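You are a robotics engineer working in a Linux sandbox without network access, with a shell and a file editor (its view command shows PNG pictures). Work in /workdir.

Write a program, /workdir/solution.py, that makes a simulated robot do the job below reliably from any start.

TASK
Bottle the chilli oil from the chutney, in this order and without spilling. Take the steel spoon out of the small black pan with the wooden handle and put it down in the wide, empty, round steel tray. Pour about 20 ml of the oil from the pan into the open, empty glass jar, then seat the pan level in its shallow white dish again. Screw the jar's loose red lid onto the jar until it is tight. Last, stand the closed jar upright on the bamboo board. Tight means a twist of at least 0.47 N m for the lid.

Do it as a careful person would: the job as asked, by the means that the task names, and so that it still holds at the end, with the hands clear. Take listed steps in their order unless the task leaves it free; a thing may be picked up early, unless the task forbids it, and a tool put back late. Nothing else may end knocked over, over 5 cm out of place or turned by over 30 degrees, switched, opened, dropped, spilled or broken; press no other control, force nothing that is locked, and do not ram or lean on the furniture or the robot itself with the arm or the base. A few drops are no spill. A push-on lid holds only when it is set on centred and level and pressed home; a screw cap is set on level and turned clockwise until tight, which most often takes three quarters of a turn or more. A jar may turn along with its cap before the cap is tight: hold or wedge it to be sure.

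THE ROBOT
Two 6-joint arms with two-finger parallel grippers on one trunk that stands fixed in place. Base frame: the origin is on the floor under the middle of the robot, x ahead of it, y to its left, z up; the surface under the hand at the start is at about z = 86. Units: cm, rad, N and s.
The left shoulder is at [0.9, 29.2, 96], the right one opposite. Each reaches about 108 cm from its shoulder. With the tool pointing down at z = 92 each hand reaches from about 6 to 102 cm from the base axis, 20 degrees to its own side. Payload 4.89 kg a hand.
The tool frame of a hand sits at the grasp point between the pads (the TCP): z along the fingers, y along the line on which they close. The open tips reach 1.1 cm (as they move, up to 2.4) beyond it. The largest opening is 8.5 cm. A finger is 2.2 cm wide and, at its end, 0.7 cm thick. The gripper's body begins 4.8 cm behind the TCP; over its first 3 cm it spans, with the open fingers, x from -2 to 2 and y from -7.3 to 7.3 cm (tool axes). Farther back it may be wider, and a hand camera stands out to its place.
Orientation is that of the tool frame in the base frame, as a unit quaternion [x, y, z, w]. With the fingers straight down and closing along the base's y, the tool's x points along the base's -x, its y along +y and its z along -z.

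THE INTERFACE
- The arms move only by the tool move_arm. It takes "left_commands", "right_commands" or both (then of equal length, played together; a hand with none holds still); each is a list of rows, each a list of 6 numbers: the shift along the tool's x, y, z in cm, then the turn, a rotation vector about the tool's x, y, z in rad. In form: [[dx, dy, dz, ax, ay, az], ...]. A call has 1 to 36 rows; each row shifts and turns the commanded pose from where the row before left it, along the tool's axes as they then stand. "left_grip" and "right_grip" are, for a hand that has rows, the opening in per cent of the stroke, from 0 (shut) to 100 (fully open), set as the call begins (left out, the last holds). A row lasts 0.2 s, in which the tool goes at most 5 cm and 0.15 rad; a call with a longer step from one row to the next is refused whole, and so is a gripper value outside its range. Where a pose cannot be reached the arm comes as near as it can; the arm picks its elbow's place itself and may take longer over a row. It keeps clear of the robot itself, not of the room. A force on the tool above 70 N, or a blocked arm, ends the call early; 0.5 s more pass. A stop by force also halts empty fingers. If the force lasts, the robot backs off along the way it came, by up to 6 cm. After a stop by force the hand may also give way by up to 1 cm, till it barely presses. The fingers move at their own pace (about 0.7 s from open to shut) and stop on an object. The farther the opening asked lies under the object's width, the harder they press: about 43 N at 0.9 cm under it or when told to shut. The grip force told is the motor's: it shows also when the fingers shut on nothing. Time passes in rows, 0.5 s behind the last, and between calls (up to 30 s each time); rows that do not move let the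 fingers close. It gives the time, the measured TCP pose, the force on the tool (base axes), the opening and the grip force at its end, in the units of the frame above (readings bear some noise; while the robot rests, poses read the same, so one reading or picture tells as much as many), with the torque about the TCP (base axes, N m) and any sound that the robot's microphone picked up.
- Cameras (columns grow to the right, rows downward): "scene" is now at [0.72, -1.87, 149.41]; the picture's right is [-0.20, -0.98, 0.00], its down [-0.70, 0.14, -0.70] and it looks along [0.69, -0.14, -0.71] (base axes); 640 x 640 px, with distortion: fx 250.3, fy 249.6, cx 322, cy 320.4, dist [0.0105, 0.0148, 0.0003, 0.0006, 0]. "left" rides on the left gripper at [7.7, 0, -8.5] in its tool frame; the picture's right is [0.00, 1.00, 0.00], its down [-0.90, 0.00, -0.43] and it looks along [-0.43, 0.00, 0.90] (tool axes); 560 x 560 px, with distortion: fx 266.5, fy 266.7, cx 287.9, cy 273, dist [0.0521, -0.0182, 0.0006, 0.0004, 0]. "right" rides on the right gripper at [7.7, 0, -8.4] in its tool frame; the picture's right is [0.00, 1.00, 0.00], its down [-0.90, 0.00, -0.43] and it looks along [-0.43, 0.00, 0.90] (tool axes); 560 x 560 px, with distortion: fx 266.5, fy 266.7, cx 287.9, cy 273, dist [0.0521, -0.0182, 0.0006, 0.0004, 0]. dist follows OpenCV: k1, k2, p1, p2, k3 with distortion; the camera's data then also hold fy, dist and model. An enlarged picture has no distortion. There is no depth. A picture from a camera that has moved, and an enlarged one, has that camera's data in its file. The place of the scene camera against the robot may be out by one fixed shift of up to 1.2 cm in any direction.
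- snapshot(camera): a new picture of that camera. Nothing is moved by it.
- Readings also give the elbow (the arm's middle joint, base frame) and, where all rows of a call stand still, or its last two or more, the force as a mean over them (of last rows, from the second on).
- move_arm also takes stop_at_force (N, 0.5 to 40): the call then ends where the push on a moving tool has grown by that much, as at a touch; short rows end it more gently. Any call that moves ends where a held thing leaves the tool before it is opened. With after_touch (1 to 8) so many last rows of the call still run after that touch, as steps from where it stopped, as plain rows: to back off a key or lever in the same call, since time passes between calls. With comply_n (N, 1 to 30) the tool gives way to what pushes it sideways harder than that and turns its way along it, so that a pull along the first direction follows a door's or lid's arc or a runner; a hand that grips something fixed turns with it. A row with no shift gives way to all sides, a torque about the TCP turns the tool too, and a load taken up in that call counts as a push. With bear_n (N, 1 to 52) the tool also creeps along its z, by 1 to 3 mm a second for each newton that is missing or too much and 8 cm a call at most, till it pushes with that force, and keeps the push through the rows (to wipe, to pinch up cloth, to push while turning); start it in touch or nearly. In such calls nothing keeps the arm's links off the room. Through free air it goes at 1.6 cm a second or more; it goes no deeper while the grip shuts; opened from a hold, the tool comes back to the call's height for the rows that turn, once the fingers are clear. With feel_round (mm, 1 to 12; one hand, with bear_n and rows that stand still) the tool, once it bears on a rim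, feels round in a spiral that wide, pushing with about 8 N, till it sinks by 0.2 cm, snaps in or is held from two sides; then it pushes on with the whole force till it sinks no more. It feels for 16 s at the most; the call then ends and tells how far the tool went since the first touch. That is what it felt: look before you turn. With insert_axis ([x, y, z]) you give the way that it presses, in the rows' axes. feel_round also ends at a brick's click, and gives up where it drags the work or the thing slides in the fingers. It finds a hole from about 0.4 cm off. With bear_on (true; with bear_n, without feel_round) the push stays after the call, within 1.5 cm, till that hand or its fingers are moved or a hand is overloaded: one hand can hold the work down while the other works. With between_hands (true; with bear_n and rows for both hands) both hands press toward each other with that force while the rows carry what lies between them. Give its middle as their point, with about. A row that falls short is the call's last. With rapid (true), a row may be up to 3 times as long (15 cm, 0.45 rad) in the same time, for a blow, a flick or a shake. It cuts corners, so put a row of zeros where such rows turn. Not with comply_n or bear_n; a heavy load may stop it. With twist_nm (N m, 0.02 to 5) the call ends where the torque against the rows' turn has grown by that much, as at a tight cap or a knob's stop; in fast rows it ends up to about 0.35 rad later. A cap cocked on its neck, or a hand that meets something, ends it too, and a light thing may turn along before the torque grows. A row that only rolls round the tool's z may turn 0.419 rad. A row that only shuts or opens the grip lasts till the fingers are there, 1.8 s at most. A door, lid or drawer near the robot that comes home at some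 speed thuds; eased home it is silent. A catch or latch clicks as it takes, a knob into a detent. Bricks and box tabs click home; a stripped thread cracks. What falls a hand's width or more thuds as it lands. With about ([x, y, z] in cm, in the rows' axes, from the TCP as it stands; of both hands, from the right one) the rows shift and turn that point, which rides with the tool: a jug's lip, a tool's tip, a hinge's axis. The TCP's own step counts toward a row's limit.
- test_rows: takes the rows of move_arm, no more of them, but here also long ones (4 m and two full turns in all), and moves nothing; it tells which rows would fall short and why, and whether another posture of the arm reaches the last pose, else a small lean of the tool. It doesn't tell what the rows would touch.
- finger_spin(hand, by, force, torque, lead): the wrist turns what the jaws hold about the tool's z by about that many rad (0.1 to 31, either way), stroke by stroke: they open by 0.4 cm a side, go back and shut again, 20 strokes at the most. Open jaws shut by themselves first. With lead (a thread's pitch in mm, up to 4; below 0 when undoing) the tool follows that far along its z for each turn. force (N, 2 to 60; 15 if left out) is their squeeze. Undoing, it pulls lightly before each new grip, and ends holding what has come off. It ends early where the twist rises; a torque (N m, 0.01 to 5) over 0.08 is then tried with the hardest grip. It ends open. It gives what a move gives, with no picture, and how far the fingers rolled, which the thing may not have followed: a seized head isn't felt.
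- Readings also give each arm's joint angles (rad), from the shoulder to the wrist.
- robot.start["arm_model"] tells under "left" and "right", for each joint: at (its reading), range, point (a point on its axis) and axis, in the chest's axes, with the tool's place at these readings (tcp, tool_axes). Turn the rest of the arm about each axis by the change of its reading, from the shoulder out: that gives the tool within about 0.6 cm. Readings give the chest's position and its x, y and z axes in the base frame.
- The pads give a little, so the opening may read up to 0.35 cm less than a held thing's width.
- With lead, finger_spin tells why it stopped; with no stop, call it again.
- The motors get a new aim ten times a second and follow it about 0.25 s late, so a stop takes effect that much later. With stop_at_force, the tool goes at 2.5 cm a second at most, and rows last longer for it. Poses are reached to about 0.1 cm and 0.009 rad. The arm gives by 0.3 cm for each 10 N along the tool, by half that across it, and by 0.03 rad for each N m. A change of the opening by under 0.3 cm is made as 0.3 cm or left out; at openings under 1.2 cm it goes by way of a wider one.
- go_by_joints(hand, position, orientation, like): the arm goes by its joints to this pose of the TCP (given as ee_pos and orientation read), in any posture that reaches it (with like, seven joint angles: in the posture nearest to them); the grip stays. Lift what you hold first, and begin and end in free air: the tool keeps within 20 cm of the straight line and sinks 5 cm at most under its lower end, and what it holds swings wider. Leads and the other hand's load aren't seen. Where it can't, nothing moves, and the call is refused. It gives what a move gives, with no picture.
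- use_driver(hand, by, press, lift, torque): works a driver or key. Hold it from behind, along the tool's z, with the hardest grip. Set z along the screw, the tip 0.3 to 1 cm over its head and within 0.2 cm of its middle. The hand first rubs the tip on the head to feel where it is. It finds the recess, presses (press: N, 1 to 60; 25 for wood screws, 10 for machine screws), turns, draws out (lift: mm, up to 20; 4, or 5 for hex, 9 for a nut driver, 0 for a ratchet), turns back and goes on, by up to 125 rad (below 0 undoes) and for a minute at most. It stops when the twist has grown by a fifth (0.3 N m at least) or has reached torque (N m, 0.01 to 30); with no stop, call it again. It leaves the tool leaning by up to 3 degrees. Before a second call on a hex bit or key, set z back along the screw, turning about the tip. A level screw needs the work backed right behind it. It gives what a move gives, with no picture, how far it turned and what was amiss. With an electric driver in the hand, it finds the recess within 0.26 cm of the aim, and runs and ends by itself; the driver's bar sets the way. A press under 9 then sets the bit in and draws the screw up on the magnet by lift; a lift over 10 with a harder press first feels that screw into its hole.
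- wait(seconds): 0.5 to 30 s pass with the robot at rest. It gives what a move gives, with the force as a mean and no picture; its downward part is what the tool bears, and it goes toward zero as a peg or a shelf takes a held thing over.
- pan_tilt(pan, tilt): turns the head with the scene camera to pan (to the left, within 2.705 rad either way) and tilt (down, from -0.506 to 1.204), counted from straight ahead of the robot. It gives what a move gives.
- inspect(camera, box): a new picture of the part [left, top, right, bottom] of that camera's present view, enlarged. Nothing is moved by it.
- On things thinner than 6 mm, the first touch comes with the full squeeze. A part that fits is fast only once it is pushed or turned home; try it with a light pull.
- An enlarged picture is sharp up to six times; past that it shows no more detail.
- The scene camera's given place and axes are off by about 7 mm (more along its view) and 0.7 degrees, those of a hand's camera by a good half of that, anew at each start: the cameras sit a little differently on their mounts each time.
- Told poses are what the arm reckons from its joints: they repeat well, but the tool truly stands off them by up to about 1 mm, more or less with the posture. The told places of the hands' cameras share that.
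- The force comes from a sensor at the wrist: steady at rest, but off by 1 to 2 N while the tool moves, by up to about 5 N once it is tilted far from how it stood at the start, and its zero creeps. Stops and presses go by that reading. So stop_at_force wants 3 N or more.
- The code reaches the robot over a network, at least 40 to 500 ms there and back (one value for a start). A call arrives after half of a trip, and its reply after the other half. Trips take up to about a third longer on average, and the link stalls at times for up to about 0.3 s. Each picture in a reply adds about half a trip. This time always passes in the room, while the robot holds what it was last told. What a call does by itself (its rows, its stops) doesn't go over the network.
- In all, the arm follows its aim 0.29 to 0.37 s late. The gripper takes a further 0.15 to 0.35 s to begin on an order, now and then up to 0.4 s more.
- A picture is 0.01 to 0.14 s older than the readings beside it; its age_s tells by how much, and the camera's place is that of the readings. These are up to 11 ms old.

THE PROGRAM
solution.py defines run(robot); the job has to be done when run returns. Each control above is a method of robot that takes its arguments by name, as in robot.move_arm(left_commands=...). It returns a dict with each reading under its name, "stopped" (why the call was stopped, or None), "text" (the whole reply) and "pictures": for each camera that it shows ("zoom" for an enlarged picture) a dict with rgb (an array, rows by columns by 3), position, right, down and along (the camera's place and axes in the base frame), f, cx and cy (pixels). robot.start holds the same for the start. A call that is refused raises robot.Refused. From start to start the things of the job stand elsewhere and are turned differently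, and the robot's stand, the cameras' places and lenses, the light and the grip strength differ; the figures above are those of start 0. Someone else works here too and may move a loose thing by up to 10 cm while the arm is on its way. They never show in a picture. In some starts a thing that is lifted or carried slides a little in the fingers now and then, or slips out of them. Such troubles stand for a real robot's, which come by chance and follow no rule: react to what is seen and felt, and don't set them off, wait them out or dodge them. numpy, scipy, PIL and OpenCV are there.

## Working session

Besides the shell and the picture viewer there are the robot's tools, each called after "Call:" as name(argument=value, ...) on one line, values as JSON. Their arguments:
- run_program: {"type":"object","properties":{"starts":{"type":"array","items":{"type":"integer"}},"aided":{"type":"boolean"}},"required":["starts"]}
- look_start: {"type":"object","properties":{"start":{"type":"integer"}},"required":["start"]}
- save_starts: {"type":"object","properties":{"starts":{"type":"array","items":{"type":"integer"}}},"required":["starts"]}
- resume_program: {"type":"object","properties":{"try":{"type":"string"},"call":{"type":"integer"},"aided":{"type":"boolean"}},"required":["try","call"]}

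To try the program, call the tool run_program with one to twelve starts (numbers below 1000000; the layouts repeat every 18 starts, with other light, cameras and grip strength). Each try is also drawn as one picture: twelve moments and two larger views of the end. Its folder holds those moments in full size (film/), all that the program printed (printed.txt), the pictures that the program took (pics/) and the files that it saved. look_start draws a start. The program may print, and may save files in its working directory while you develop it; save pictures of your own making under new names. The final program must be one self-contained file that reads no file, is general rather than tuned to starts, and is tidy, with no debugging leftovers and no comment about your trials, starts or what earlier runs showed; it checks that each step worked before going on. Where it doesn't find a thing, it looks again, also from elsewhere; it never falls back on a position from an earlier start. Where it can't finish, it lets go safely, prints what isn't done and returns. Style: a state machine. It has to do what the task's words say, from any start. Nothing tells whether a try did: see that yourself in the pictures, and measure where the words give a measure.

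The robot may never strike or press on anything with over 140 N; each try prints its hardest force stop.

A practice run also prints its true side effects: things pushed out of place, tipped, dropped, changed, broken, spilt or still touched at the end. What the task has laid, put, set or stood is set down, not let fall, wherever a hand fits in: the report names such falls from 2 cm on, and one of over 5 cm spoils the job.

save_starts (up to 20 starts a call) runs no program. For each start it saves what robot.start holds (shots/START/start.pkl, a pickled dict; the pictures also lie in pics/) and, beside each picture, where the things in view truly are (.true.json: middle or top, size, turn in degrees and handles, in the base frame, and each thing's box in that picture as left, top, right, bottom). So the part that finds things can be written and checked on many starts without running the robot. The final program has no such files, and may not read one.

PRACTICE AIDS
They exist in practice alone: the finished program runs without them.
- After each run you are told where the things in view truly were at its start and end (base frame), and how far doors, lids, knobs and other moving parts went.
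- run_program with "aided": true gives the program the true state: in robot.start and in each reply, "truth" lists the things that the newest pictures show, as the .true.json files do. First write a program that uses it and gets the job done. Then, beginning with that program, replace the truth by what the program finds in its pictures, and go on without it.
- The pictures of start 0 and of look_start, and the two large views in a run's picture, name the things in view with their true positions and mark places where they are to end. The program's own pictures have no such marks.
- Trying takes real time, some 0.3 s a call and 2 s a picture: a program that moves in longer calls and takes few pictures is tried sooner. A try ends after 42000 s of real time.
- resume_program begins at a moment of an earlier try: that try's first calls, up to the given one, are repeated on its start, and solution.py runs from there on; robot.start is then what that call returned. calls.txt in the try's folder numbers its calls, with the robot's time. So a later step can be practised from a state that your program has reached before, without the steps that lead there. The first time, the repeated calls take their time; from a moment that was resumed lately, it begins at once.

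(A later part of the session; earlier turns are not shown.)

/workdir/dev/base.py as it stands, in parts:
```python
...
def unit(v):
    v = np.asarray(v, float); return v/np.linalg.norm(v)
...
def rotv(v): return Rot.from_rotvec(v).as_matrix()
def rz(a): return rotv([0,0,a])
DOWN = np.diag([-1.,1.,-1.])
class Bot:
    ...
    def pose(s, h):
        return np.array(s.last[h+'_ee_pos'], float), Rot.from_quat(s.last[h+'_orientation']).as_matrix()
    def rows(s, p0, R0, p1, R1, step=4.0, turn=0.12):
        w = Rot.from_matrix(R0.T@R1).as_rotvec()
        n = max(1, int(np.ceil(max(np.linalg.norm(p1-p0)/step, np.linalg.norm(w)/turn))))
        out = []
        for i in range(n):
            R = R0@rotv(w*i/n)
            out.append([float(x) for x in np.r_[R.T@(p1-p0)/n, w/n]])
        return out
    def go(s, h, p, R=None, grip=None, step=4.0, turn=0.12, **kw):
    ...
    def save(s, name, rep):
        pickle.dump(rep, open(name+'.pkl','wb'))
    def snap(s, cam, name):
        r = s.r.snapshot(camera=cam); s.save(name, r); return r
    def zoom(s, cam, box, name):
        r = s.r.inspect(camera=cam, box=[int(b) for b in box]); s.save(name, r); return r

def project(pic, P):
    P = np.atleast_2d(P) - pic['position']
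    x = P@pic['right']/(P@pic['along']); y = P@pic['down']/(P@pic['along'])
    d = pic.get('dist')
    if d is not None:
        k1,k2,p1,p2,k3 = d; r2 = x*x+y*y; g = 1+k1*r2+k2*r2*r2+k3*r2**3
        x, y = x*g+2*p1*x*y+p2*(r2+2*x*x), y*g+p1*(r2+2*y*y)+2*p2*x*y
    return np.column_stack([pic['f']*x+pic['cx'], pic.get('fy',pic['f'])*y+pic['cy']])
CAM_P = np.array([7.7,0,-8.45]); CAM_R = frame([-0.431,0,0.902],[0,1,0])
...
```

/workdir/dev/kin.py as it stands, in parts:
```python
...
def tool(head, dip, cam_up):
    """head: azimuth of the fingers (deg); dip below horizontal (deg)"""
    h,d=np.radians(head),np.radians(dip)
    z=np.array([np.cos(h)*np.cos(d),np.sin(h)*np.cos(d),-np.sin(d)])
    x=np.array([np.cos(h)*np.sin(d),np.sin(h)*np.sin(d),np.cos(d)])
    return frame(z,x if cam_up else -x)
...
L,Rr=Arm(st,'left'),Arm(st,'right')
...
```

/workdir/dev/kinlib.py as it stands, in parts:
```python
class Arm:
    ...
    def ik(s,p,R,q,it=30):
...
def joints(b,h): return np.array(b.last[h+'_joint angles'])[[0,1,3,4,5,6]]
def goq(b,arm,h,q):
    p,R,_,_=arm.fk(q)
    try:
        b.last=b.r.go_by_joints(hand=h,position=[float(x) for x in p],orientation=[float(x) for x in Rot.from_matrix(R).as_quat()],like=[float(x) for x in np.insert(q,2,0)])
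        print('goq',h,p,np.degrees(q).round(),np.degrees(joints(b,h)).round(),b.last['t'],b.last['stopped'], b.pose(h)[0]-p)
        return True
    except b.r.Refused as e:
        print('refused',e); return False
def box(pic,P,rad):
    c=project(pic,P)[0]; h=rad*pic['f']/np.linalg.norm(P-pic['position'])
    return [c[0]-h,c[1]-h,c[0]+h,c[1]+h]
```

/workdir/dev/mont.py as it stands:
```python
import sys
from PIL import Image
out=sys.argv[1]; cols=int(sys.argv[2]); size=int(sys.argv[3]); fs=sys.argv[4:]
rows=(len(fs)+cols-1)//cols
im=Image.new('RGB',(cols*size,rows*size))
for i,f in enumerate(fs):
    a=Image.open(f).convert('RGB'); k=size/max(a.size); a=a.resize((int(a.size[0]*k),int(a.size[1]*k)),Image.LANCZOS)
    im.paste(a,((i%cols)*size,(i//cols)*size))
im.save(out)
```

```bash
cd /workdir/runs/003_start0/; python3 - <<'EOF'
import pickle,glob
from PIL import Image
for f in glob.glob('*.pkl'):
    d=pickle.load(open(f,'rb'))
    Image.fromarray(list(d['pictures'].values())[0]['rgb']).save(f[:-4]+'.png')
EOF
python3 /workdir/dev/mont.py /tmp/a.png 4 450 s0.png s1.png s2.png s3.png z0p.png z0s.png z1h.png z3h.png z3s.png g0.png g1.png g2.png
```

```text
(no output)
```

View /tmp/a.png

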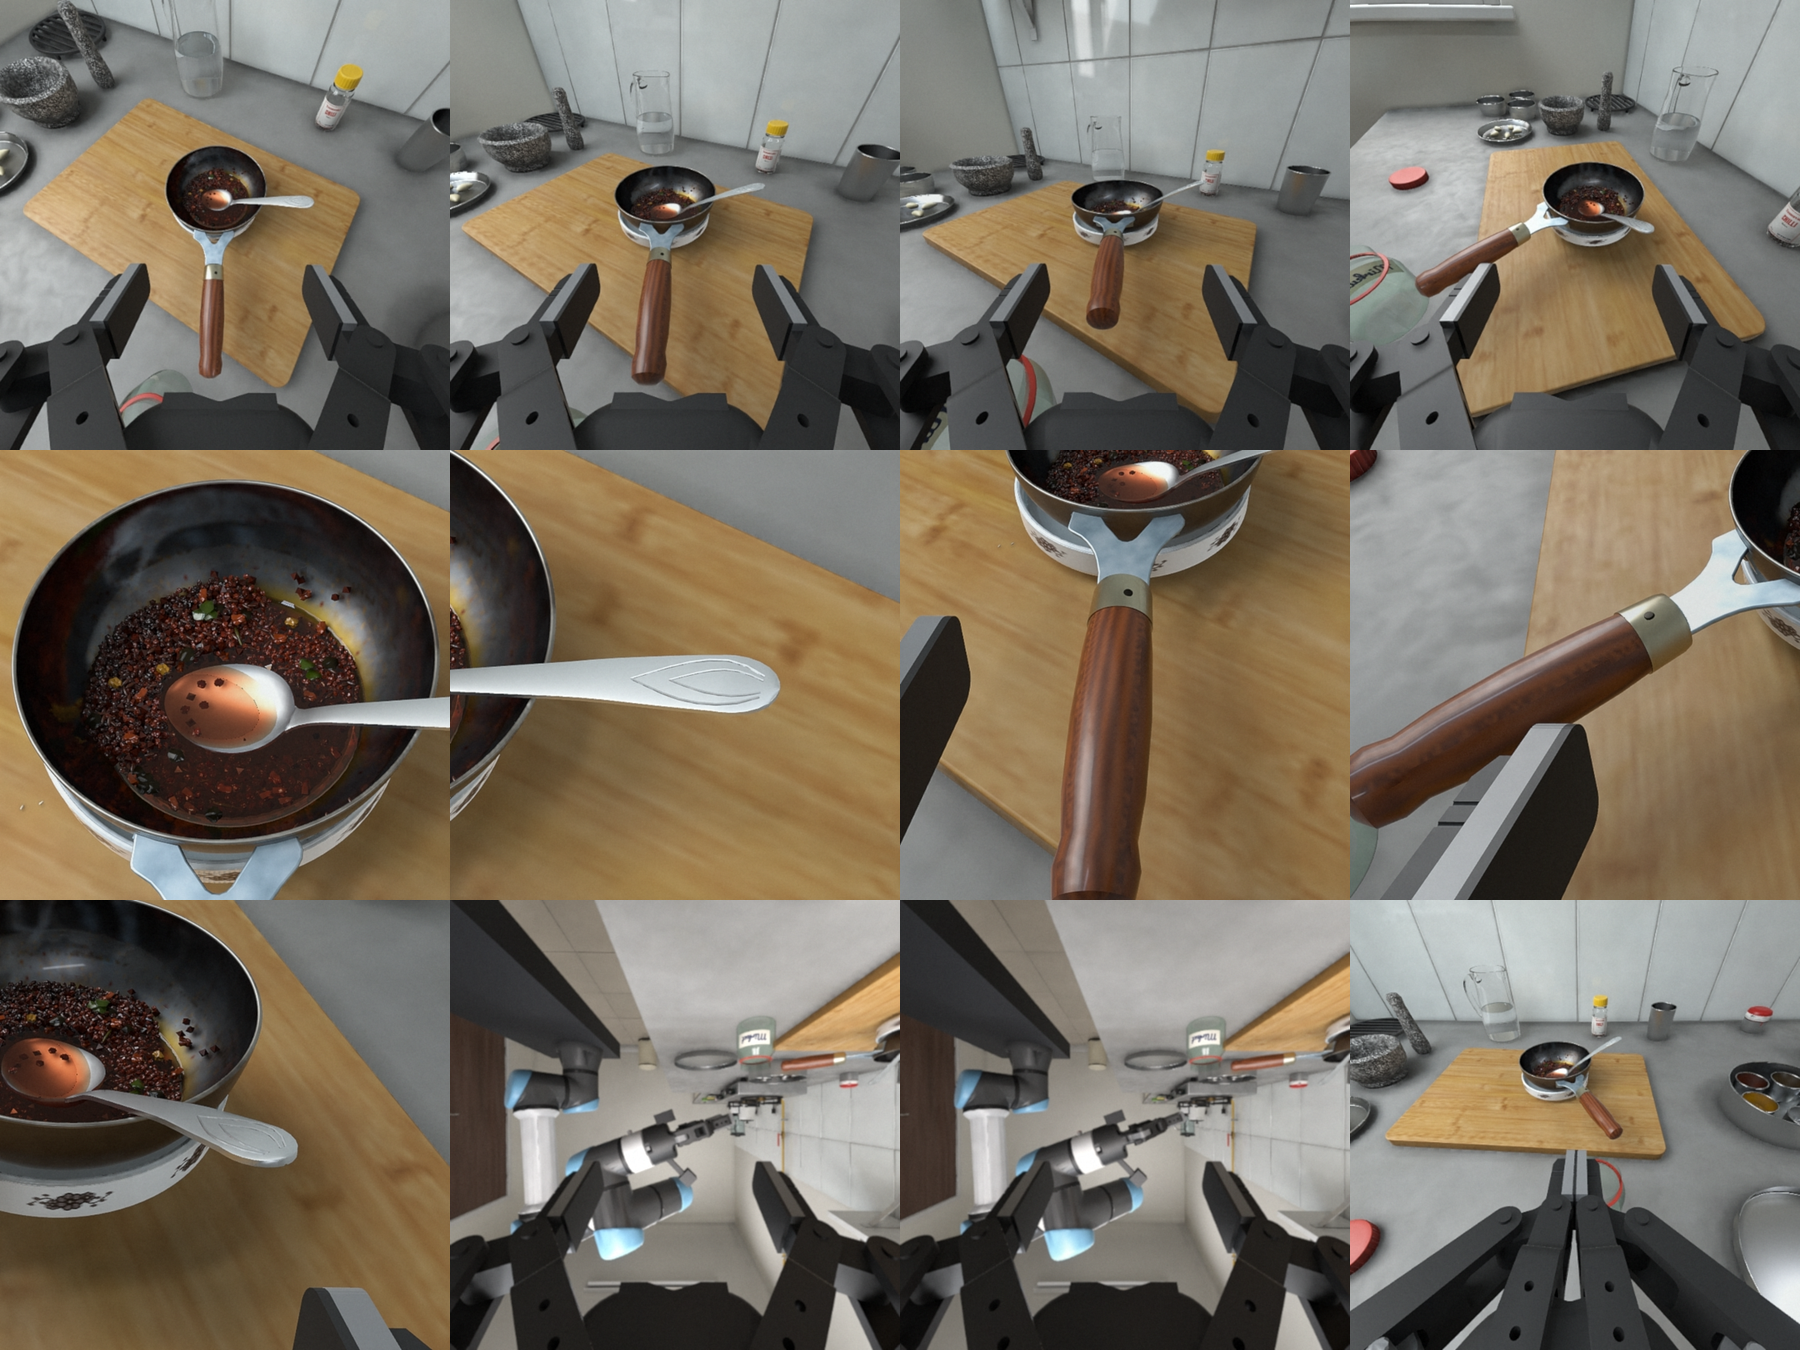

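```bash
cd /workdir/runs/003_start0/; python3 - <<'EOF'
from PIL import Image
a=Image.open('g1.png').crop((180,220,400,400)).resize((880,720),Image.LANCZOS).rotate(180); a.save('/tmp/a.png')
EOF
cat > /workdir/dev/cal0.py <<'EOF'
import sys; sys.path.insert(0,'/workdir/dev')
from base import *
from scipy.optimize import least_squares
def load(f): return list(pickle.load(open(f,'rb'))['pictures'].values())[0]
def rays(pic,uv):
    uv=np.atleast_2d(np.array(uv,float))
    K=np.array([[pic['f'],0,pic['cx']],[0,pic.get('fy',pic['f']),pic['cy']],[0,0,1]])
    xy=cv2.undistortPoints(uv[:,None],K,pic.get('dist'))[:,0]
    return np.c_[xy,np.ones(len(xy))]@np.array([pic['right'],pic['down'],pic['along']])
def fix(pic,x):
    C=np.column_stack([pic['right'],pic['down'],pic['along']]); q=dict(pic)
    q['position']=pic['position']+C@x[:3]; D=C@rotv(x[3:]); q['right'],q['down'],q['along']=D.T
    return q
def hit(pic,uv,z):
    d=rays(pic,uv); return pic['position']+d*((z-pic['position'][2])/d[:,2])[:,None]
def ortho(pic,x0,x1,y0,y1,z,s):
    X,Y=np.meshgrid(np.arange(x0,x1,1/s),np.arange(y0,y1,1/s),indexing='ij')
    uv=project(pic,np.c_[X.ravel(),Y.ravel(),np.full(X.size,z)]).reshape(*X.shape,2).astype(np.float32)
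    return cv2.remap(pic['rgb'],uv[...,0],uv[...,1],cv2.INTER_CUBIC)
if __name__=='__main__':
    names=[f'{p}{n}{s}' for n in range(5) for p,s in (('s',''),('z','p'),('z','s'),('z','h'))]
    pics={n:load(n+'.pkl') for n in names if os.path.exists(n+'.pkl')}
    sift=cv2.SIFT_create(contrastThreshold=0.004); F={}
    for n,p in pics.items():
        o=ortho(p,64,98,-22,28,87.8,20); k,d=sift.detectAndCompute(cv2.cvtColor(o,cv2.COLOR_RGB2GRAY),None)
        P=np.array([[64+a.pt[1]/20,-22+a.pt[0]/20,87.8] for a in k]); F[n]=(P,d,project(p,P))
    M=[]
    for i,a in enumerate(pics):
        for b in list(pics)[i+1:]:
            if a[1]==b[1]: continue
            ms=cv2.BFMatcher().knnMatch(F[a][1],F[b][1],k=2)
            ms=[(m.queryIdx,m.trainIdx) for m,m2 in ms if m.distance<0.7*m2.distance and np.linalg.norm(F[a][0][m.queryIdx]-F[b][0][m.trainIdx])<1.2]
            if len(ms)>4:
                ms=np.array(ms); M.append((a,b,F[a][2][ms[:,0]],F[b][2][ms[:,1]]))
    print(sum(len(m[2]) for m in M))
    def res(x):
        return np.concatenate([(hit(fix(pics[a],x),u,87.8)-hit(fix(pics[b],x),v,87.8))[:,:2].ravel() for a,b,u,v in M])
    r=least_squares(res,np.zeros(6),loss='cauchy',f_scale=0.04)
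    print(r.x[:3],np.degrees(r.x[3:]),np.median(np.abs(r.fun)),np.median(np.abs(res(np.zeros(6)))))
    np.save('/tmp/cal.npy',r.x)
EOF
python3 /workdir/dev/cal0.py
```

```text
1921
[ 0.279 -0.226  0.168] [ 0.037 -0.049 -0.477] 0.038042201154921074 0.13216752589426584
```

View /tmp/a.png

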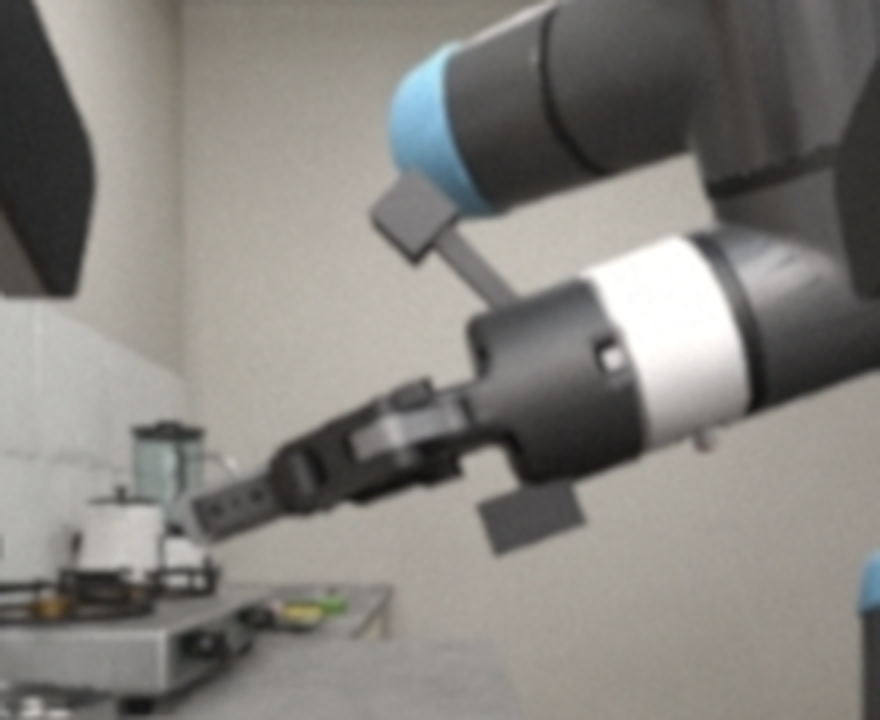

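```bash
cd /workdir/runs/003_start0/; cat > /tmp/m.py <<'EOF'
import sys; sys.path.insert(0,'/workdir/dev')
from cal0 import *
from kin import tool
x=np.load('/tmp/cal.npy')
g=load('g1.pkl'); R=tool(0,20,1)
for nm,u,v in [('tip',190,520),('cam',415,215),('b1',478,508),('b2',495,555),('b3',586,520),('b4',572,480),('body',472,325),('body2',525,480),('white',700,440),('w2',690,235)]:
    uv=[180+(880-u)/4,220+(720-v)/4]; d=rays(g,uv)[0]; P=g['position']+d*(-5-g['position'][1])/d[1]
    print(nm,R.T@(P-[50,-5,105]))
# ortho overlays
pics={n:fix(load(n+'.pkl'),x) for n in ['z0p','z1p','z2p','z3p','z4p','z0s','z1s','z2s','z3s','z4s','z0h','z1h','z2h','z3h','z4h']}
from scipy.ndimage import map_coordinates
def rim_fit():
    # bright thin line
    th=np.linspace(0,2*np.pi,180,endpoint=False)
    G={n:cv2.GaussianBlur(cv2.cvtColor(pics[n]['rgb'],cv2.COLOR_RGB2GRAY).astype(np.float32),(0,0),1.2) for n in ['z0p','z1p','z2p','z3p','z4p']}
    best=[]
    for z in np.arange(92.6,95,0.05):
      for r in np.arange(5.4,6.6,0.04):
        for cx in np.arange(82.3,82.55,0.05):
          for cy in np.arange(0.2,0.45,0.05):
            s=0
            for n,g in G.items():
                uv=project(pics[n],np.c_[cx+r*np.cos(th),cy+r*np.sin(th),np.full(180,z)])
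                s+=map_coordinates(g,[uv[:,1],uv[:,0]],order=1).mean()
                uv=project(pics[n],np.c_[cx+(r-.12)*np.cos(th),cy+(r-.12)*np.sin(th),np.full(180,z)])
                s-=map_coordinates(g,[uv[:,1],uv[:,0]],order=1).mean()
            best.append((s,cx,cy,z,r))
    best.sort(reverse=True); print(np.array(best[:4]))
rim_fit()
EOF
time python3 /tmp/m.py
python3 /workdir/dev/mont.py /tmp/a.png 3 560 z1s.png z2s.png z4s.png z0h.png z4h.png z2p.png
```

```text
tip [0.074 0.    2.041]
cam [  8.074   0.    -10.069]
b1 [-3.29   0.    -8.476]
b2 [-5.208  0.    -8.468]
b3 [ -5.149   0.    -12.208]
b4 [ -3.524   0.    -12.233]
body [  3.38    0.    -10.675]
body2 [ -2.903   0.    -10.541]
white [ -3.774   0.    -17.355]
w2 [  3.713   0.    -19.674]
[[132.819  82.3     0.25   93.85    6.56 ]
 [130.826  82.3     0.25   93.8     6.56 ]
 [128.233  82.35    0.3    93.8     6.56 ]
 [125.604  82.3     0.2    93.8     6.56 ]]
real	0m17.352s
user	0m17.413s
sys	0m0.088s
```

View /tmp/a.png

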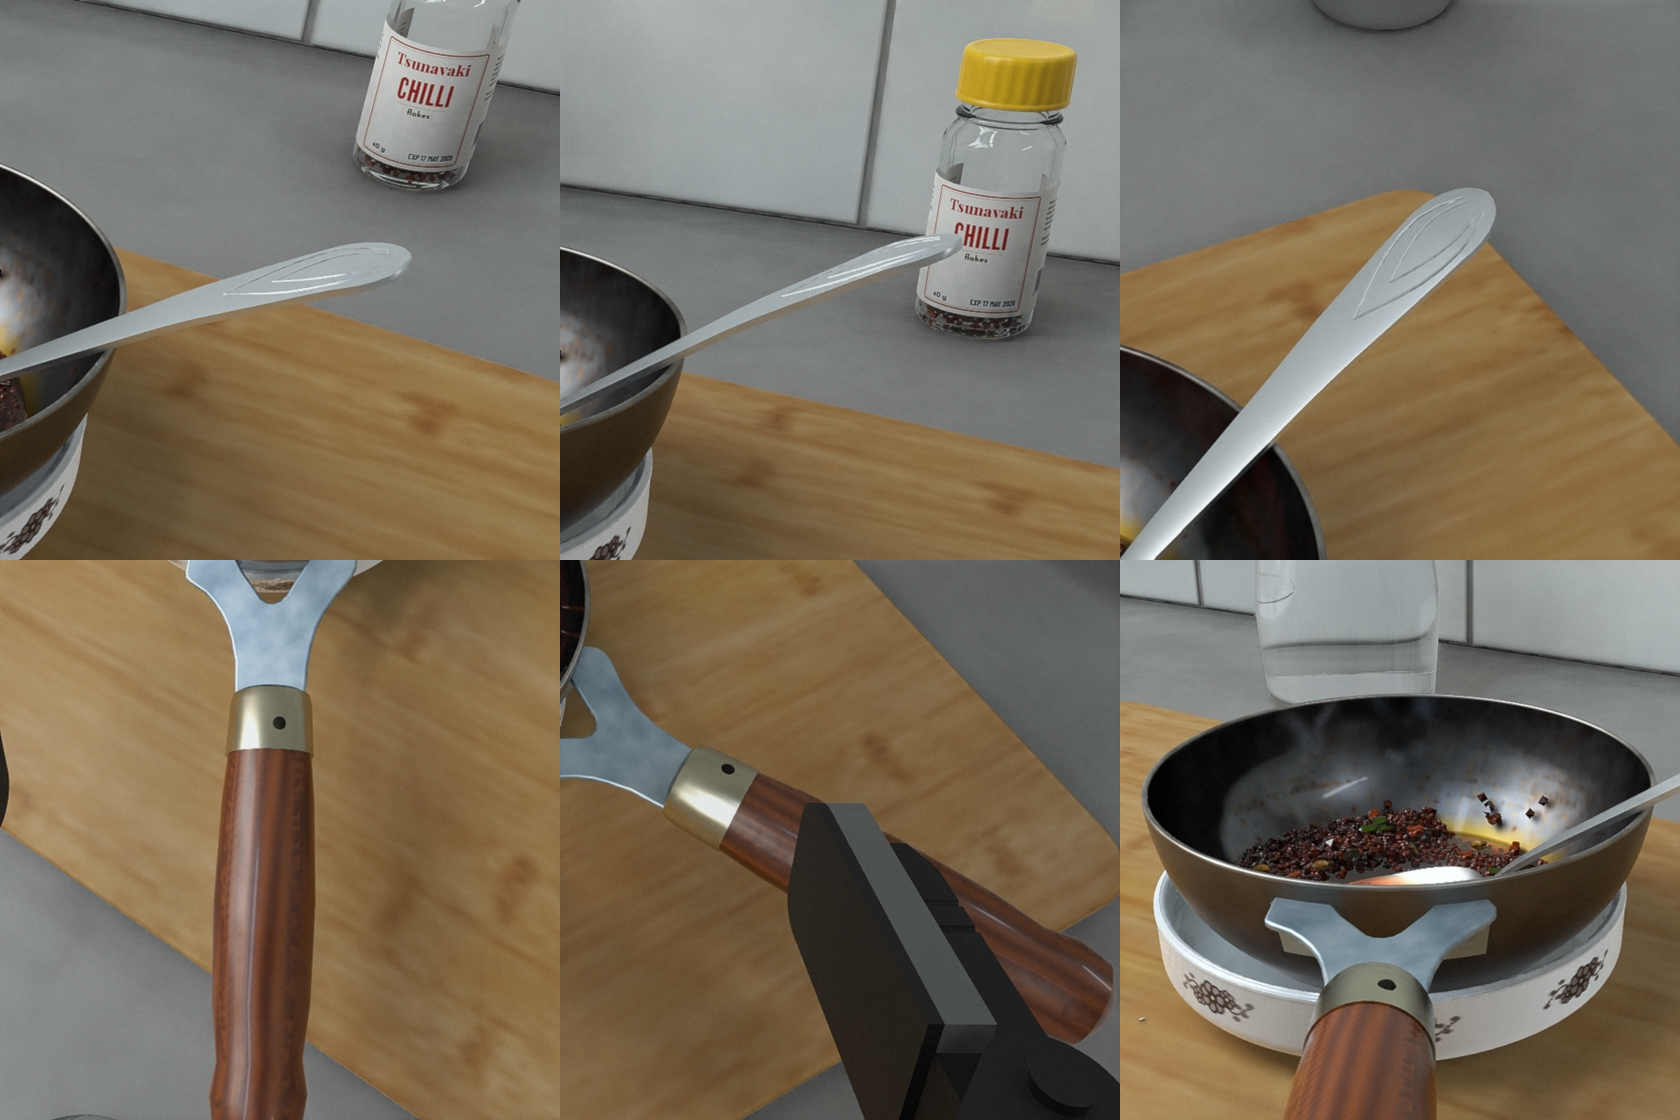

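```bash
cd /workdir/runs/003_start0/; cat > /tmp/m.py <<'EOF'
import sys; sys.path.insert(0,'/workdir/dev')
from cal0 import *
from scipy.ndimage import map_coordinates
from scipy.optimize import minimize
x=np.load('/tmp/cal.npy')
pics={n:fix(load(n+'.pkl'),x) for n in ['s0','s1','s2','s3','z0p','z1p','z2p','z3p','z4p','z0s','z1s','z2s','z3s','z4s','z0h','z1h','z2h','z3h','z4h']}
def tri(obs):
    A=np.zeros((3,3));b=np.zeros(3)
    for n,uv in obs:
        d=unit(rays(pics[n],uv)[0]);M=np.eye(3)-np.outer(d,d);A+=M;b+=M@pics[n]['position']
    P=np.linalg.solve(A,b); return P,[np.linalg.norm(project(pics[n],P)[0]-uv).round(1) for n,uv in obs]
k=560/450
print('tip',tri([('z1s',(411,258)),('z2s',(400,243)),('z4s',(368,190)),('z0s',(410.6,296))]))
print('V',tri([('z1s',(224,294)),('z2s',(221,297)),('z4s',(234,319)),('z0s',(226.5,285))]))
print('rivet',tri([('z0h',(279,162)),('z4h',(167,209)),('z2p',(268,424)),('z1h',(228*k,143*k)),('z3h',(300*k,165*k))]))
print('neck',tri([('z0p',(300*k,265*k)),('z3s',(104*k,177*k))]))
print('bowltip',tri([('z0p',(164*k,255*k)),('z3s',(3*k,145*k))]))
print('hend',tri([('s0',(211*k,375*k)),('s2',(203*k,315*k)),('s3',(70*k,285*k)),('s1',(196*k,376*k))]))
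th=np.linspace(0,2*np.pi,360,endpoint=False)
G={n:cv2.GaussianBlur(cv2.cvtColor(pics[n]['rgb'],cv2.COLOR_RGB2GRAY).astype(np.float32),(0,0),1.5) for n in ['z0p','z1p','z2p','z3p','z4p']}
def sc(v):
    cx,cy,z,r=v;s=0
    for n,g in G.items():
        for rr,w in ((r,1),(r-.12,-.5),(r+.12,-.5)):
            uv=project(pics[n],np.c_[cx+rr*np.cos(th),cy+rr*np.sin(th),np.full(360,z)])
            s+=w*map_coordinates(g,[uv[:,1],uv[:,0]],order=1).mean()
    return -s
for r0 in (6.45,6.55,6.65):
    v0=np.array([82.35,.3,93.8,r0]); r=minimize(sc,v0,method='Nelder-Mead',options=dict(initial_simplex=np.vstack([v0,v0+0.04*np.eye(4)]))); print(r.x,r.fun)
# side elevation of the handle
c=np.array([82.35,0.3,0]); 
def plane(pic,o,u,v,nu,nv,s):
    U,V=np.meshgrid(np.arange(nu)/s,np.arange(nv)/s)
    uv=project(pic,o+U.reshape(-1,1)*u+V.reshape(-1,1)*v).reshape(nv,nu,2).astype(np.float32)
    im=cv2.remap(pic['rgb'],uv[...,0],uv[...,1],cv2.INTER_CUBIC)
    im[::s,::3]=255; im[::3,::s]=255
    return im
a=np.radians(-151.6); u=np.array([np.cos(a),np.sin(a),0]); v=np.cross(u,[0,0,1])
A=plane(pics['s0'],c+[0,0,93.5]-8*u-8*v,u,v,32*40,16*40,40)
B=plane(pics['z0h'],c+[0,0,93.5]-8*u-3*v,u,v,32*40,6*40,40)
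cv2.imwrite('/tmp/a.png',np.vstack([A,B])[...,::-1])
EOF
python3 /tmp/m.py
```

```text
tip (array([ 83.596, -12.256,  97.394]), [np.float64(0.7), np.float64(4.8), np.float64(3.2), np.float64(1.9)])
V (array([83.2  , -8.996, 95.797]), [np.float64(0.2), np.float64(2.7), np.float64(0.3), np.float64(3.2)])
rivet (array([72.075, -5.723, 94.405]), [np.float64(0.5), np.float64(1.2), np.float64(1.9), np.float64(0.7), np.float64(1.1)])
neck (array([82.959, -2.729, 91.572]), [np.float64(15.5), np.float64(15.4)])
bowltip (array([81.204,  2.146, 89.954]), [np.float64(5.4), np.float64(4.9)])
hend (array([63.641, -9.753, 94.045]), [np.float64(1.5), np.float64(0.8), np.float64(1.0), np.float64(2.6)])
[82.415  0.099 93.813  6.73 ] -59.737159729003906
[82.416  0.099 93.812  6.73 ] -59.73649597167969
[82.415  0.099 93.813  6.73 ] -59.73737335205078
```

View /tmp/a.png

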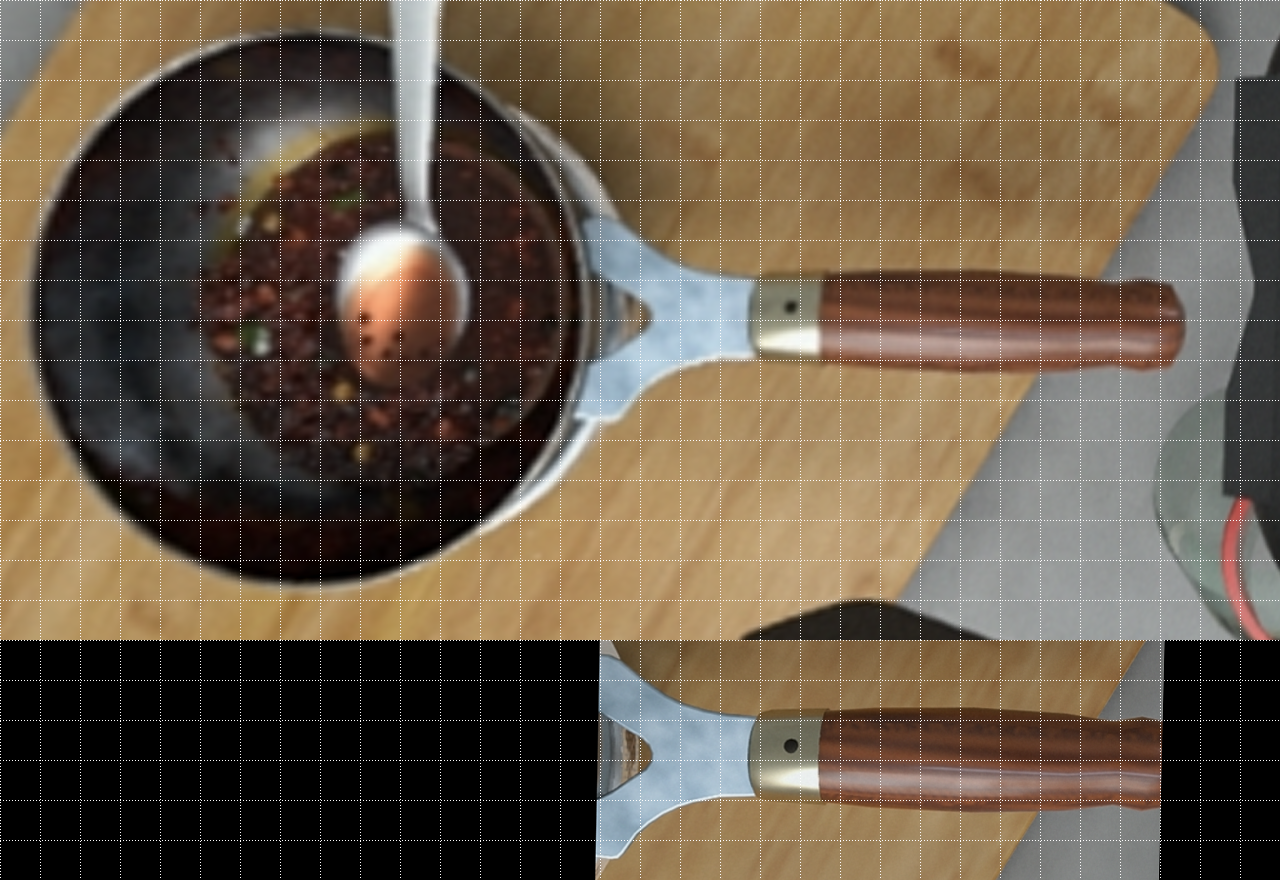

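```bash
cd /workdir/dev; cat > e3.py <<'EOF'
def path(b,h,poses,grip=None,step=4.0,turn=0.12,**kw):
    p,R=b.pose(h); rows=[]
    for q,Q in poses:
        rows+=b.rows(p,R,np.array(q,float),Q,step,turn); p,R=np.array(q,float),Q
    for i in range(0,len(rows),36):
        a={h+'_commands':rows[i:i+36]}
        if grip is not None: a[h+'_grip']=grip
        b.last=b.r.move_arm(**a,**kw)
        if b.last['stopped']: print('STOP',b.last['stopped']); break
def grip(b,h,g):
    b.last=b.r.move_arm(**{h+'_commands':[[0]*6],h+'_grip':g}); print('grip',h,g,b.last[h+'_width'],b.last[h+'_grasp_force'],b.last[h+'_force'])
def weigh(b,h,t=2):
    b.last=b.r.wait(seconds=t); print('weigh',b.last[h+'_mean force'],b.last[h+'_ft_torque'],b.last['t'])
def run(robot):
    b = Bot(robot); L,Rr=Arm(robot.start,'left'),Arm(robot.start,'right')
    T = {t['name']:t for t in robot.start['truth']}
    pan = np.array(T['dish']['top'])+[0,-0.1,5.2]; jar=np.array(T['chutney jar']['centre']); tray=np.array(T['spice tin lid']['centre'])
    b.go('left',[40,35,120])
    g=pan+[0.8,-9.2,2.0]
    R=rotv([0,-np.radians(8),0])@tool(97,72,1)
    b.go('right',g+[-15,-5,15],R,grip=45)
    b.go('right',g-R[:,2]*7,R); b.snap('right','sp0'); print(np.degrees(joints(b,'right')).round())
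    b.go('right',g-R[:,2]*1.5,R,step=1.5); grip(b,'right',0); b.snap('right','sp1')
    b.go('right',g-R[:,2]*1.5+[0,-1,8],R,step=1.5); b.snap('right','sp2'); weigh(b,'right')
    R2=rotv(np.radians(27)*unit([1,0.12,0]))@tool(97,72,1)
    t=np.array([tray[0]+0.4,tray[1]-3.8,87.6])
    b.go('right',t-R2[:,2]*1.5+[0,0,14],R2); 
    b.go('right',t-R2[:,2]*1.5+[0,0,3],R2); b.snap('right','sp3')
    b.go('right',t-R2[:,2]*1.5+[0,0,-2],R2,stop_at_force=4,step=0.3); b.snap('right','sp4')
    s=b.snap('scene','s0'); b.zoom('scene',box(s['pictures']['scene'],tray,14),'sp5')
    grip(b,'right',30); b.go('right',b.pose('right')[0]+[0,0,12]); b.snap('right','sp6')
    b.go('right',[50,-25,118],DOWN)
    q1,ok=Rr.ik(np.array([55,-20,116.]),tool(28,50,1),np.radians([16,10,90,-27,-81,-9]))
    goq(b,Rr,'right',q1)
    Pn=rz(np.radians(28.0)); R=tool(28.0,50,1); g=pan+Pn@[-14.2,0,-0.3]-R[:,2]*0.4
    b.go('right',g-R[:,2]*8,R,grip=60); b.go('right',g,R,step=1.5); weigh(b,'right'); b.snap('right','p0')
    grip(b,'right',0); weigh(b,'right'); b.snap('right','p1')
    b.go('right',g+[0,0,10],R,step=1); weigh(b,'right'); b.snap('right','p2')
    inR=Pn.T@R; inp=Pn.T@(g-pan)
    def pour(th,lipz,head=40,back=0.8):
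        H=rz(np.radians(head)); Q=H@rotv([-np.radians(th),0,0])
        lip=np.array([jar[0],jar[1],lipz])-H[:,1]*back
        return lip-Q@[0,6.75,0]+Q@inp, Q@inR
    Rl=tool(-60,50,0); cam=np.array([jar[0],jar[1],91.5])-rz(np.radians(-60))[:,0]*22
    pl=cam-Rl@CAM_P
    b.go('left',pl+[0,0,10],Rl); b.go('left',pl,Rl); print(np.degrees(joints(b,'left')).round())
    sl=b.snap('left','l0')['pictures']['left']
    path(b,'right',[pour(0,103)],step=2,turn=0.05)
    path(b,'right',[pour(t,103-t/30*4.5) for t in range(5,31,5)],step=1,turn=0.05)
    for th in [30,35,38,41,44,47,50,53,56]:
        path(b,'right',[pour(th,max(97.0,98.5-(th-30)*0.08))],step=1,turn=0.02)
        print(th,np.degrees(joints(b,'right')).round()); weigh(b,'right')
        b.snap('right',f'r{th}'); b.zoom('left',box(sl,jar+[0,0,2],8),f'l{th}')
    b.zoom('scene',box(s['pictures']['scene'],jar,9),'sj')
    path(b,'right',[pour(t,103-t/30*4.5 if t<30 else 98.5) for t in range(45,-1,-5)],step=1,turn=0.05)
    b.zoom('left',box(sl,jar+[0,0,-2],5),'lend'); b.zoom('scene',box(s['pictures']['scene'],jar,9),'sj2')
    b.go('right',g+[0,0,10],R,step=2,turn=0.05); weigh(b,'right'); b.snap('right','p3')
    b.go('right',g+[0,0,1],R,step=1); b.go('right',g+[0,0,-0.5],R,step=0.2,stop_at_force=4); grip(b,'right',60)
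    b.go('right',g-R[:,2]*10,R);b.snap('right','p4')
EOF
cat base.py kinlib.py e3.py > ../solution.py
cat > topng.py <<'EOF'
import pickle,glob,sys,os
from PIL import Image
for f in glob.glob(sys.argv[1]+'/*.pkl'):
    d=pickle.load(open(f,'rb'))
    Image.fromarray(list(d['pictures'].values())[0]['rgb']).save(f[:-4]+'.png')
EOF
```

```text
(no output)
```

Call:
run_program(starts=[0], aided=true)

```text
start 0: the program ran to its end; ended at 131 s after 85 calls; force stops 0; side effects: spilled 35 ml or g; something was spilt; picture: runs/004_start0/film.png
truly, at the start (base frame, cm): steel spoon middle [82.7, -5.1, 93.0], turned -84.0 degrees; spice tin lid middle [49.8, -32.7, 86.8], turned -68.0 degrees; tempering pan middle [76.2, -1.9, 91.7], turned -90.0 degrees; chutney jar middle [56.8, -6.7, 90.4], turned -156.0 degrees; dish top [82.4, 0.3, 88.6], turned -90.0 degrees; bamboo board middle [81.3, 3.5, 86.9], turned -94.0 degrees; lid middle [52.0, 22.0, 86.7], turned -90.0 degrees
truly, at the end (base frame, cm): steel spoon middle [49.5, -32.0, 87.1], turned -85.0 degrees; spice tin lid middle [49.8, -32.7, 86.8], turned -67.0 degrees; tempering pan middle [75.6, -2.0, 91.7], turned -90.0 degrees; chutney jar middle [53.3, -6.2, 90.4], turned 176.0 degrees; dish top [81.1, -0.4, 88.6], turned -82.0 degrees; bamboo board middle [81.3, 3.5, 86.9], turned -94.0 degrees; lid middle [52.0, 22.0, 86.7], turned -90.0 degrees; flowered dish middle [81.1, -0.4, 89.2], turned -82.0 degrees; turmeric cup middle [74.2, -36.1, 88.2], turned -90.0 degrees; rock salt cup middle [70.3, -41.5, 88.2], turned -90.0 degrees; chilli flakes cup middle [80.6, -38.2, 88.2], turned -90.0 degrees; round spice tin middle [76.0, -41.5, 88.6], turned -90.0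 degrees; garlic clove middle [68.2, 39.2, 87.0], turned -142.0 degrees; split gram cup middle [74.2, -46.9, 88.2], turned -90.0 degrees; cumin seeds cup middle [80.6, -44.9, 88.2], turned -90.0 degrees; small steel plate middle [71.0, 40.5, 86.8], turned -90.0 degrees
truly, parts that move: small burner knob turns from 0 (shut) to 160 (open) degrees: 0 at the start, 0 to 0 on the way, 0 at the end; right counter cupboard door turns from 0 (shut) to 94 (open) degrees: 0 at the start, 0 to 0 on the way, 0 at the end
rr [-0.005 -0.009 -0.055] 0.0028 F [-1.0, -0.8, 1.2] T [-0.05, 0.02, 0.02] w 5.08 t 39.2 stop None []
go right [69.635 -6.587 93.806] err [ 0.005 -0.133  0.004] 0.0084 F [-1.2, -0.1, 0.3] T [-0.07, -0.11, -0.03] w 5.08 t 41.2 stop None []
weigh [-0.99, -0.06, 0.18] [-0.08, -0.13, -0.05] 44.0
grip right 0 2.48 43.0 [-2.0, -0.8, 0.9]
weigh [-1.1, -0.13, 0.29] [-0.07, -0.11, -0.05] 48.7
go right [ 69.635  -6.587 103.806] err [ 0.055  0.017 -0.016] 0.0049 F [-0.3, 0.6, -2.7] T [0.01, -0.06, 0.09] w 2.48 t 51.9 stop None []
weigh [-0.27, 0.76, -2.2] [0.07, -0.07, 0.12] 54.6
go left [51.465  2.54  99.976] err [-0.035 -0.01  -0.006] 0.0017 F [-0.6, 1.5, 1.4] T [-0.04, -0.02, -0.08] w 8.52 t 58.1 stop None []
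go left [51.465  2.54  89.976] err [-0.015 -0.01   0.074] 0.0046 F [0.2, 1.1, 1.2] T [-0.02, 0.05, -0.12] w 8.52 t 59.5 stop None []
[ 17.  19. 128. 179.  64. -35.]
30 [  9.  -2. 112. -22. -90. -42.]
weigh [-3.68, 0.62, 1.74] [-0.01, 0.23, 0.04] 70.5
35 [ 13.  -2. 112. -19. -95. -43.]
weigh [-1.73, 2.22, -2.61] [-0.19, 0.36, -0.08] 75.7
38 [ 15.  -2. 113. -17. -99. -44.]
weigh [-0.68, 1.28, -3.23] [-0.25, 0.45, -0.18] 80.6
41 [  16.   -3.  114.  -15. -102.  -45.]
weigh [-0.78, 1.59, -3.16] [-0.22, 0.48, -0.18] 85.5
44 [  18.   -3.  115.  -12. -104.  -47.]
weigh [-0.61, 1.69, -2.96] [-0.22, 0.52, -0.21] 90.4
47 [  19.   -3.  116.  -10. -107.  -48.]
weigh [-0.78, 1.93, -2.62] [-0.2, 0.59, -0.24] 95.3
50 [  21.   -3.  117.   -7. -111.  -50.]
weigh [-0.62, 1.74, -2.5] [-0.16, 0.58, -0.21] 100.1
53 [  23.   -2.  117.   -6. -114.  -51.]
weigh [-1.27, 2.16, -2.19] [-0.19, 0.59, -0.29] 105.0
56 [  25.   -2.  118.   -3. -116.  -53.]
weigh [-0.54, 2.09, -1.93] [-0.18, 0.68, -0.28] 109.9
go right [ 69.635  -6.587 103.806] err [-0.085  0.027 -0.006] 0.0108 F [-2.5, -1.4, 0.1] T [-0.19, 0.09, -0.1] w 2.48 t 120.5 stop None []
weigh [-1.36, -0.59, 0.11] [-0.19, 0.05, -0.1] 123.2
go right [69.635 -6.587 94.806] err [-0.075 -0.063  0.074] 0.0101 F [-1.1, 0.9, 1.9] T [0.05, 0.08, 0.08] w 2.4 t 126.4 stop None []
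go right [69.635 -6.587 93.306] err [-0.105 -0.113  1.534] 0.0049 F [-0.1, 0.2, -0.8] T [-0.11, 0.11, -0.02] w 2.4 t 127.8 stop stopped in row 3 (right hand): the force on the tool changed by as much as was asked; the commanded pose now lies on the row's line, as far along as the tool got []
grip right 60 5.17 0.1 [-1.0, 0.0, 0.8]
go right [ 63.96   -9.605 101.467] err [-0.05   0.055  0.013] 0.0076 F [-0.4, 0.4, 0.7] T [-0.14, 0.04, -0.06] w 5.17 t 130.6 stop None []
```

```bash
cd /workdir/runs/004_start0/; python3 /workdir/dev/topng.py .; head -22 printed.txt | cut -c1-200; python3 /workdir/dev/mont.py /tmp/a.png 5 360 sp0.png sp1.png sp2.png sp4.png sp5.png p0.png p1.png p2.png l0.png r30.png l30.png l35.png l41.png l47.png l56.png r41.png r56.png sj.png p3.png p4.png
```

```text
go left [ 40  35 120] err [-0.07  0.01  0.04] 0.0045 F [-0.8, -0.3, 0.7] T [0.02, -0.12, 0.03] w 8.52 t 2.0 stop None []
go right [ 68.2 -14.  110.8] err [-0.02  0.02 -0.03] 0.0026 F [-0.2, -0.9, 0.0] T [0.12, -0.03, 0.0] w 3.81 t 5.6 stop None []
go right [ 82.535 -11.147 102.429] err [-0.005 -0.063 -0.039] 0.0023 F [-0.2, -1.5, -0.4] T [0.18, -0.06, 0.01] w 3.81 t 7.5 stop None []
[  8.  41.  55. 104.  73.  91.]
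go right [83.057 -9.46  97.221] err [-0.017  0.07   0.069] 0.0054 F [-0.2, -1.5, 0.3] T [0.17, -0.03, 0.02] w 3.81 t 9.5 stop None []
grip right 0 1.48 42.8 [-0.5, -1.1, 0.4]
go right [ 83.057 -10.46  105.221] err [ 0.063 -0.03  -0.001] 0.0065 F [-0.5, -1.1, -0.5] T [0.1, -0.08, -0.01] w 1.48 t 13.5 stop None []
weigh [-0.43, -1.29, -0.65] [0.15, -0.05, 0.0] 16.6
go right [ 50.328 -37.553 102.661] err [-0.148  0.163 -0.081] 0.0063 F [0.3, -2.0, 1.7] T [-0.01, 0.0, 0.04] w 1.48 t 19.6 stop None []
go right [ 50.328 -37.553  91.661] err [-0.058 -0.077 -0.001] 0.0061 F [0.6, -2.2, 1.5] T [-0.01, 0.02, 0.04] w 1.48 t 21.3 stop None []
go right [ 50.328 -37.553  86.661] err [-0.038 -0.157  2.219] 0.0004 F [0.7, -2.5, 3.3] T [0.06, 0.05, 0.06] w 1.48 t 24.7 stop stopped in row 12 (right hand): the force on the tool changed by as much
grip right 30 2.6 0.1 [0.5, -2.1, 2.2]
go right [ 50.29 -37.72 100.89] err [0.   0.06 0.02] 0.0049 F [0.0, -2.6, 1.0] T [0.14, -0.03, -0.03] w 2.6 t 28.6 stop None []
go right [ 50 -25 118] err [ 0.04 -0.03  0.05] 0.0082 F [-0.3, -0.5, -1.2] T [0.07, -0.03, 0.02] w 2.6 t 32.6 stop None []
goq right [ 55. -20. 116.] [  2.   6.  80. -56. -74. -20.] [  2.   6.  81. -56. -74. -20.] 36.8 None [ 0.01  0.01 -0.03]
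go right [65.095 -9.001 99.935] err [-0.005 -0.009 -0.055] 0.0028 F [-1.0, -0.8, 1.2] T [-0.05, 0.02, 0.02] w 5.08 t 39.2 stop None []
go right [69.635 -6.587 93.806] err [ 0.005 -0.133  0.004] 0.0084 F [-1.2, -0.1, 0.3] T [-0.07, -0.11, -0.03] w 5.08 t 41.2 stop None []
weigh [-0.99, -0.06, 0.18] [-0.08, -0.13, -0.05] 44.0
grip right 0 2.48 43.0 [-2.0, -0.8, 0.9]
weigh [-1.1, -0.13, 0.29] [-0.07, -0.11, -0.05] 48.7
go right [ 69.635  -6.587 103.806] err [ 0.055  0.017 -0.016] 0.0049 F [-0.3, 0.6, -2.7] T [0.01, -0.06, 0.09] w 2.48 t 51.9 stop None []
weigh [-0.27, 0.76, -2.2] [0.07, -0.07, 0.12] 54.6
```

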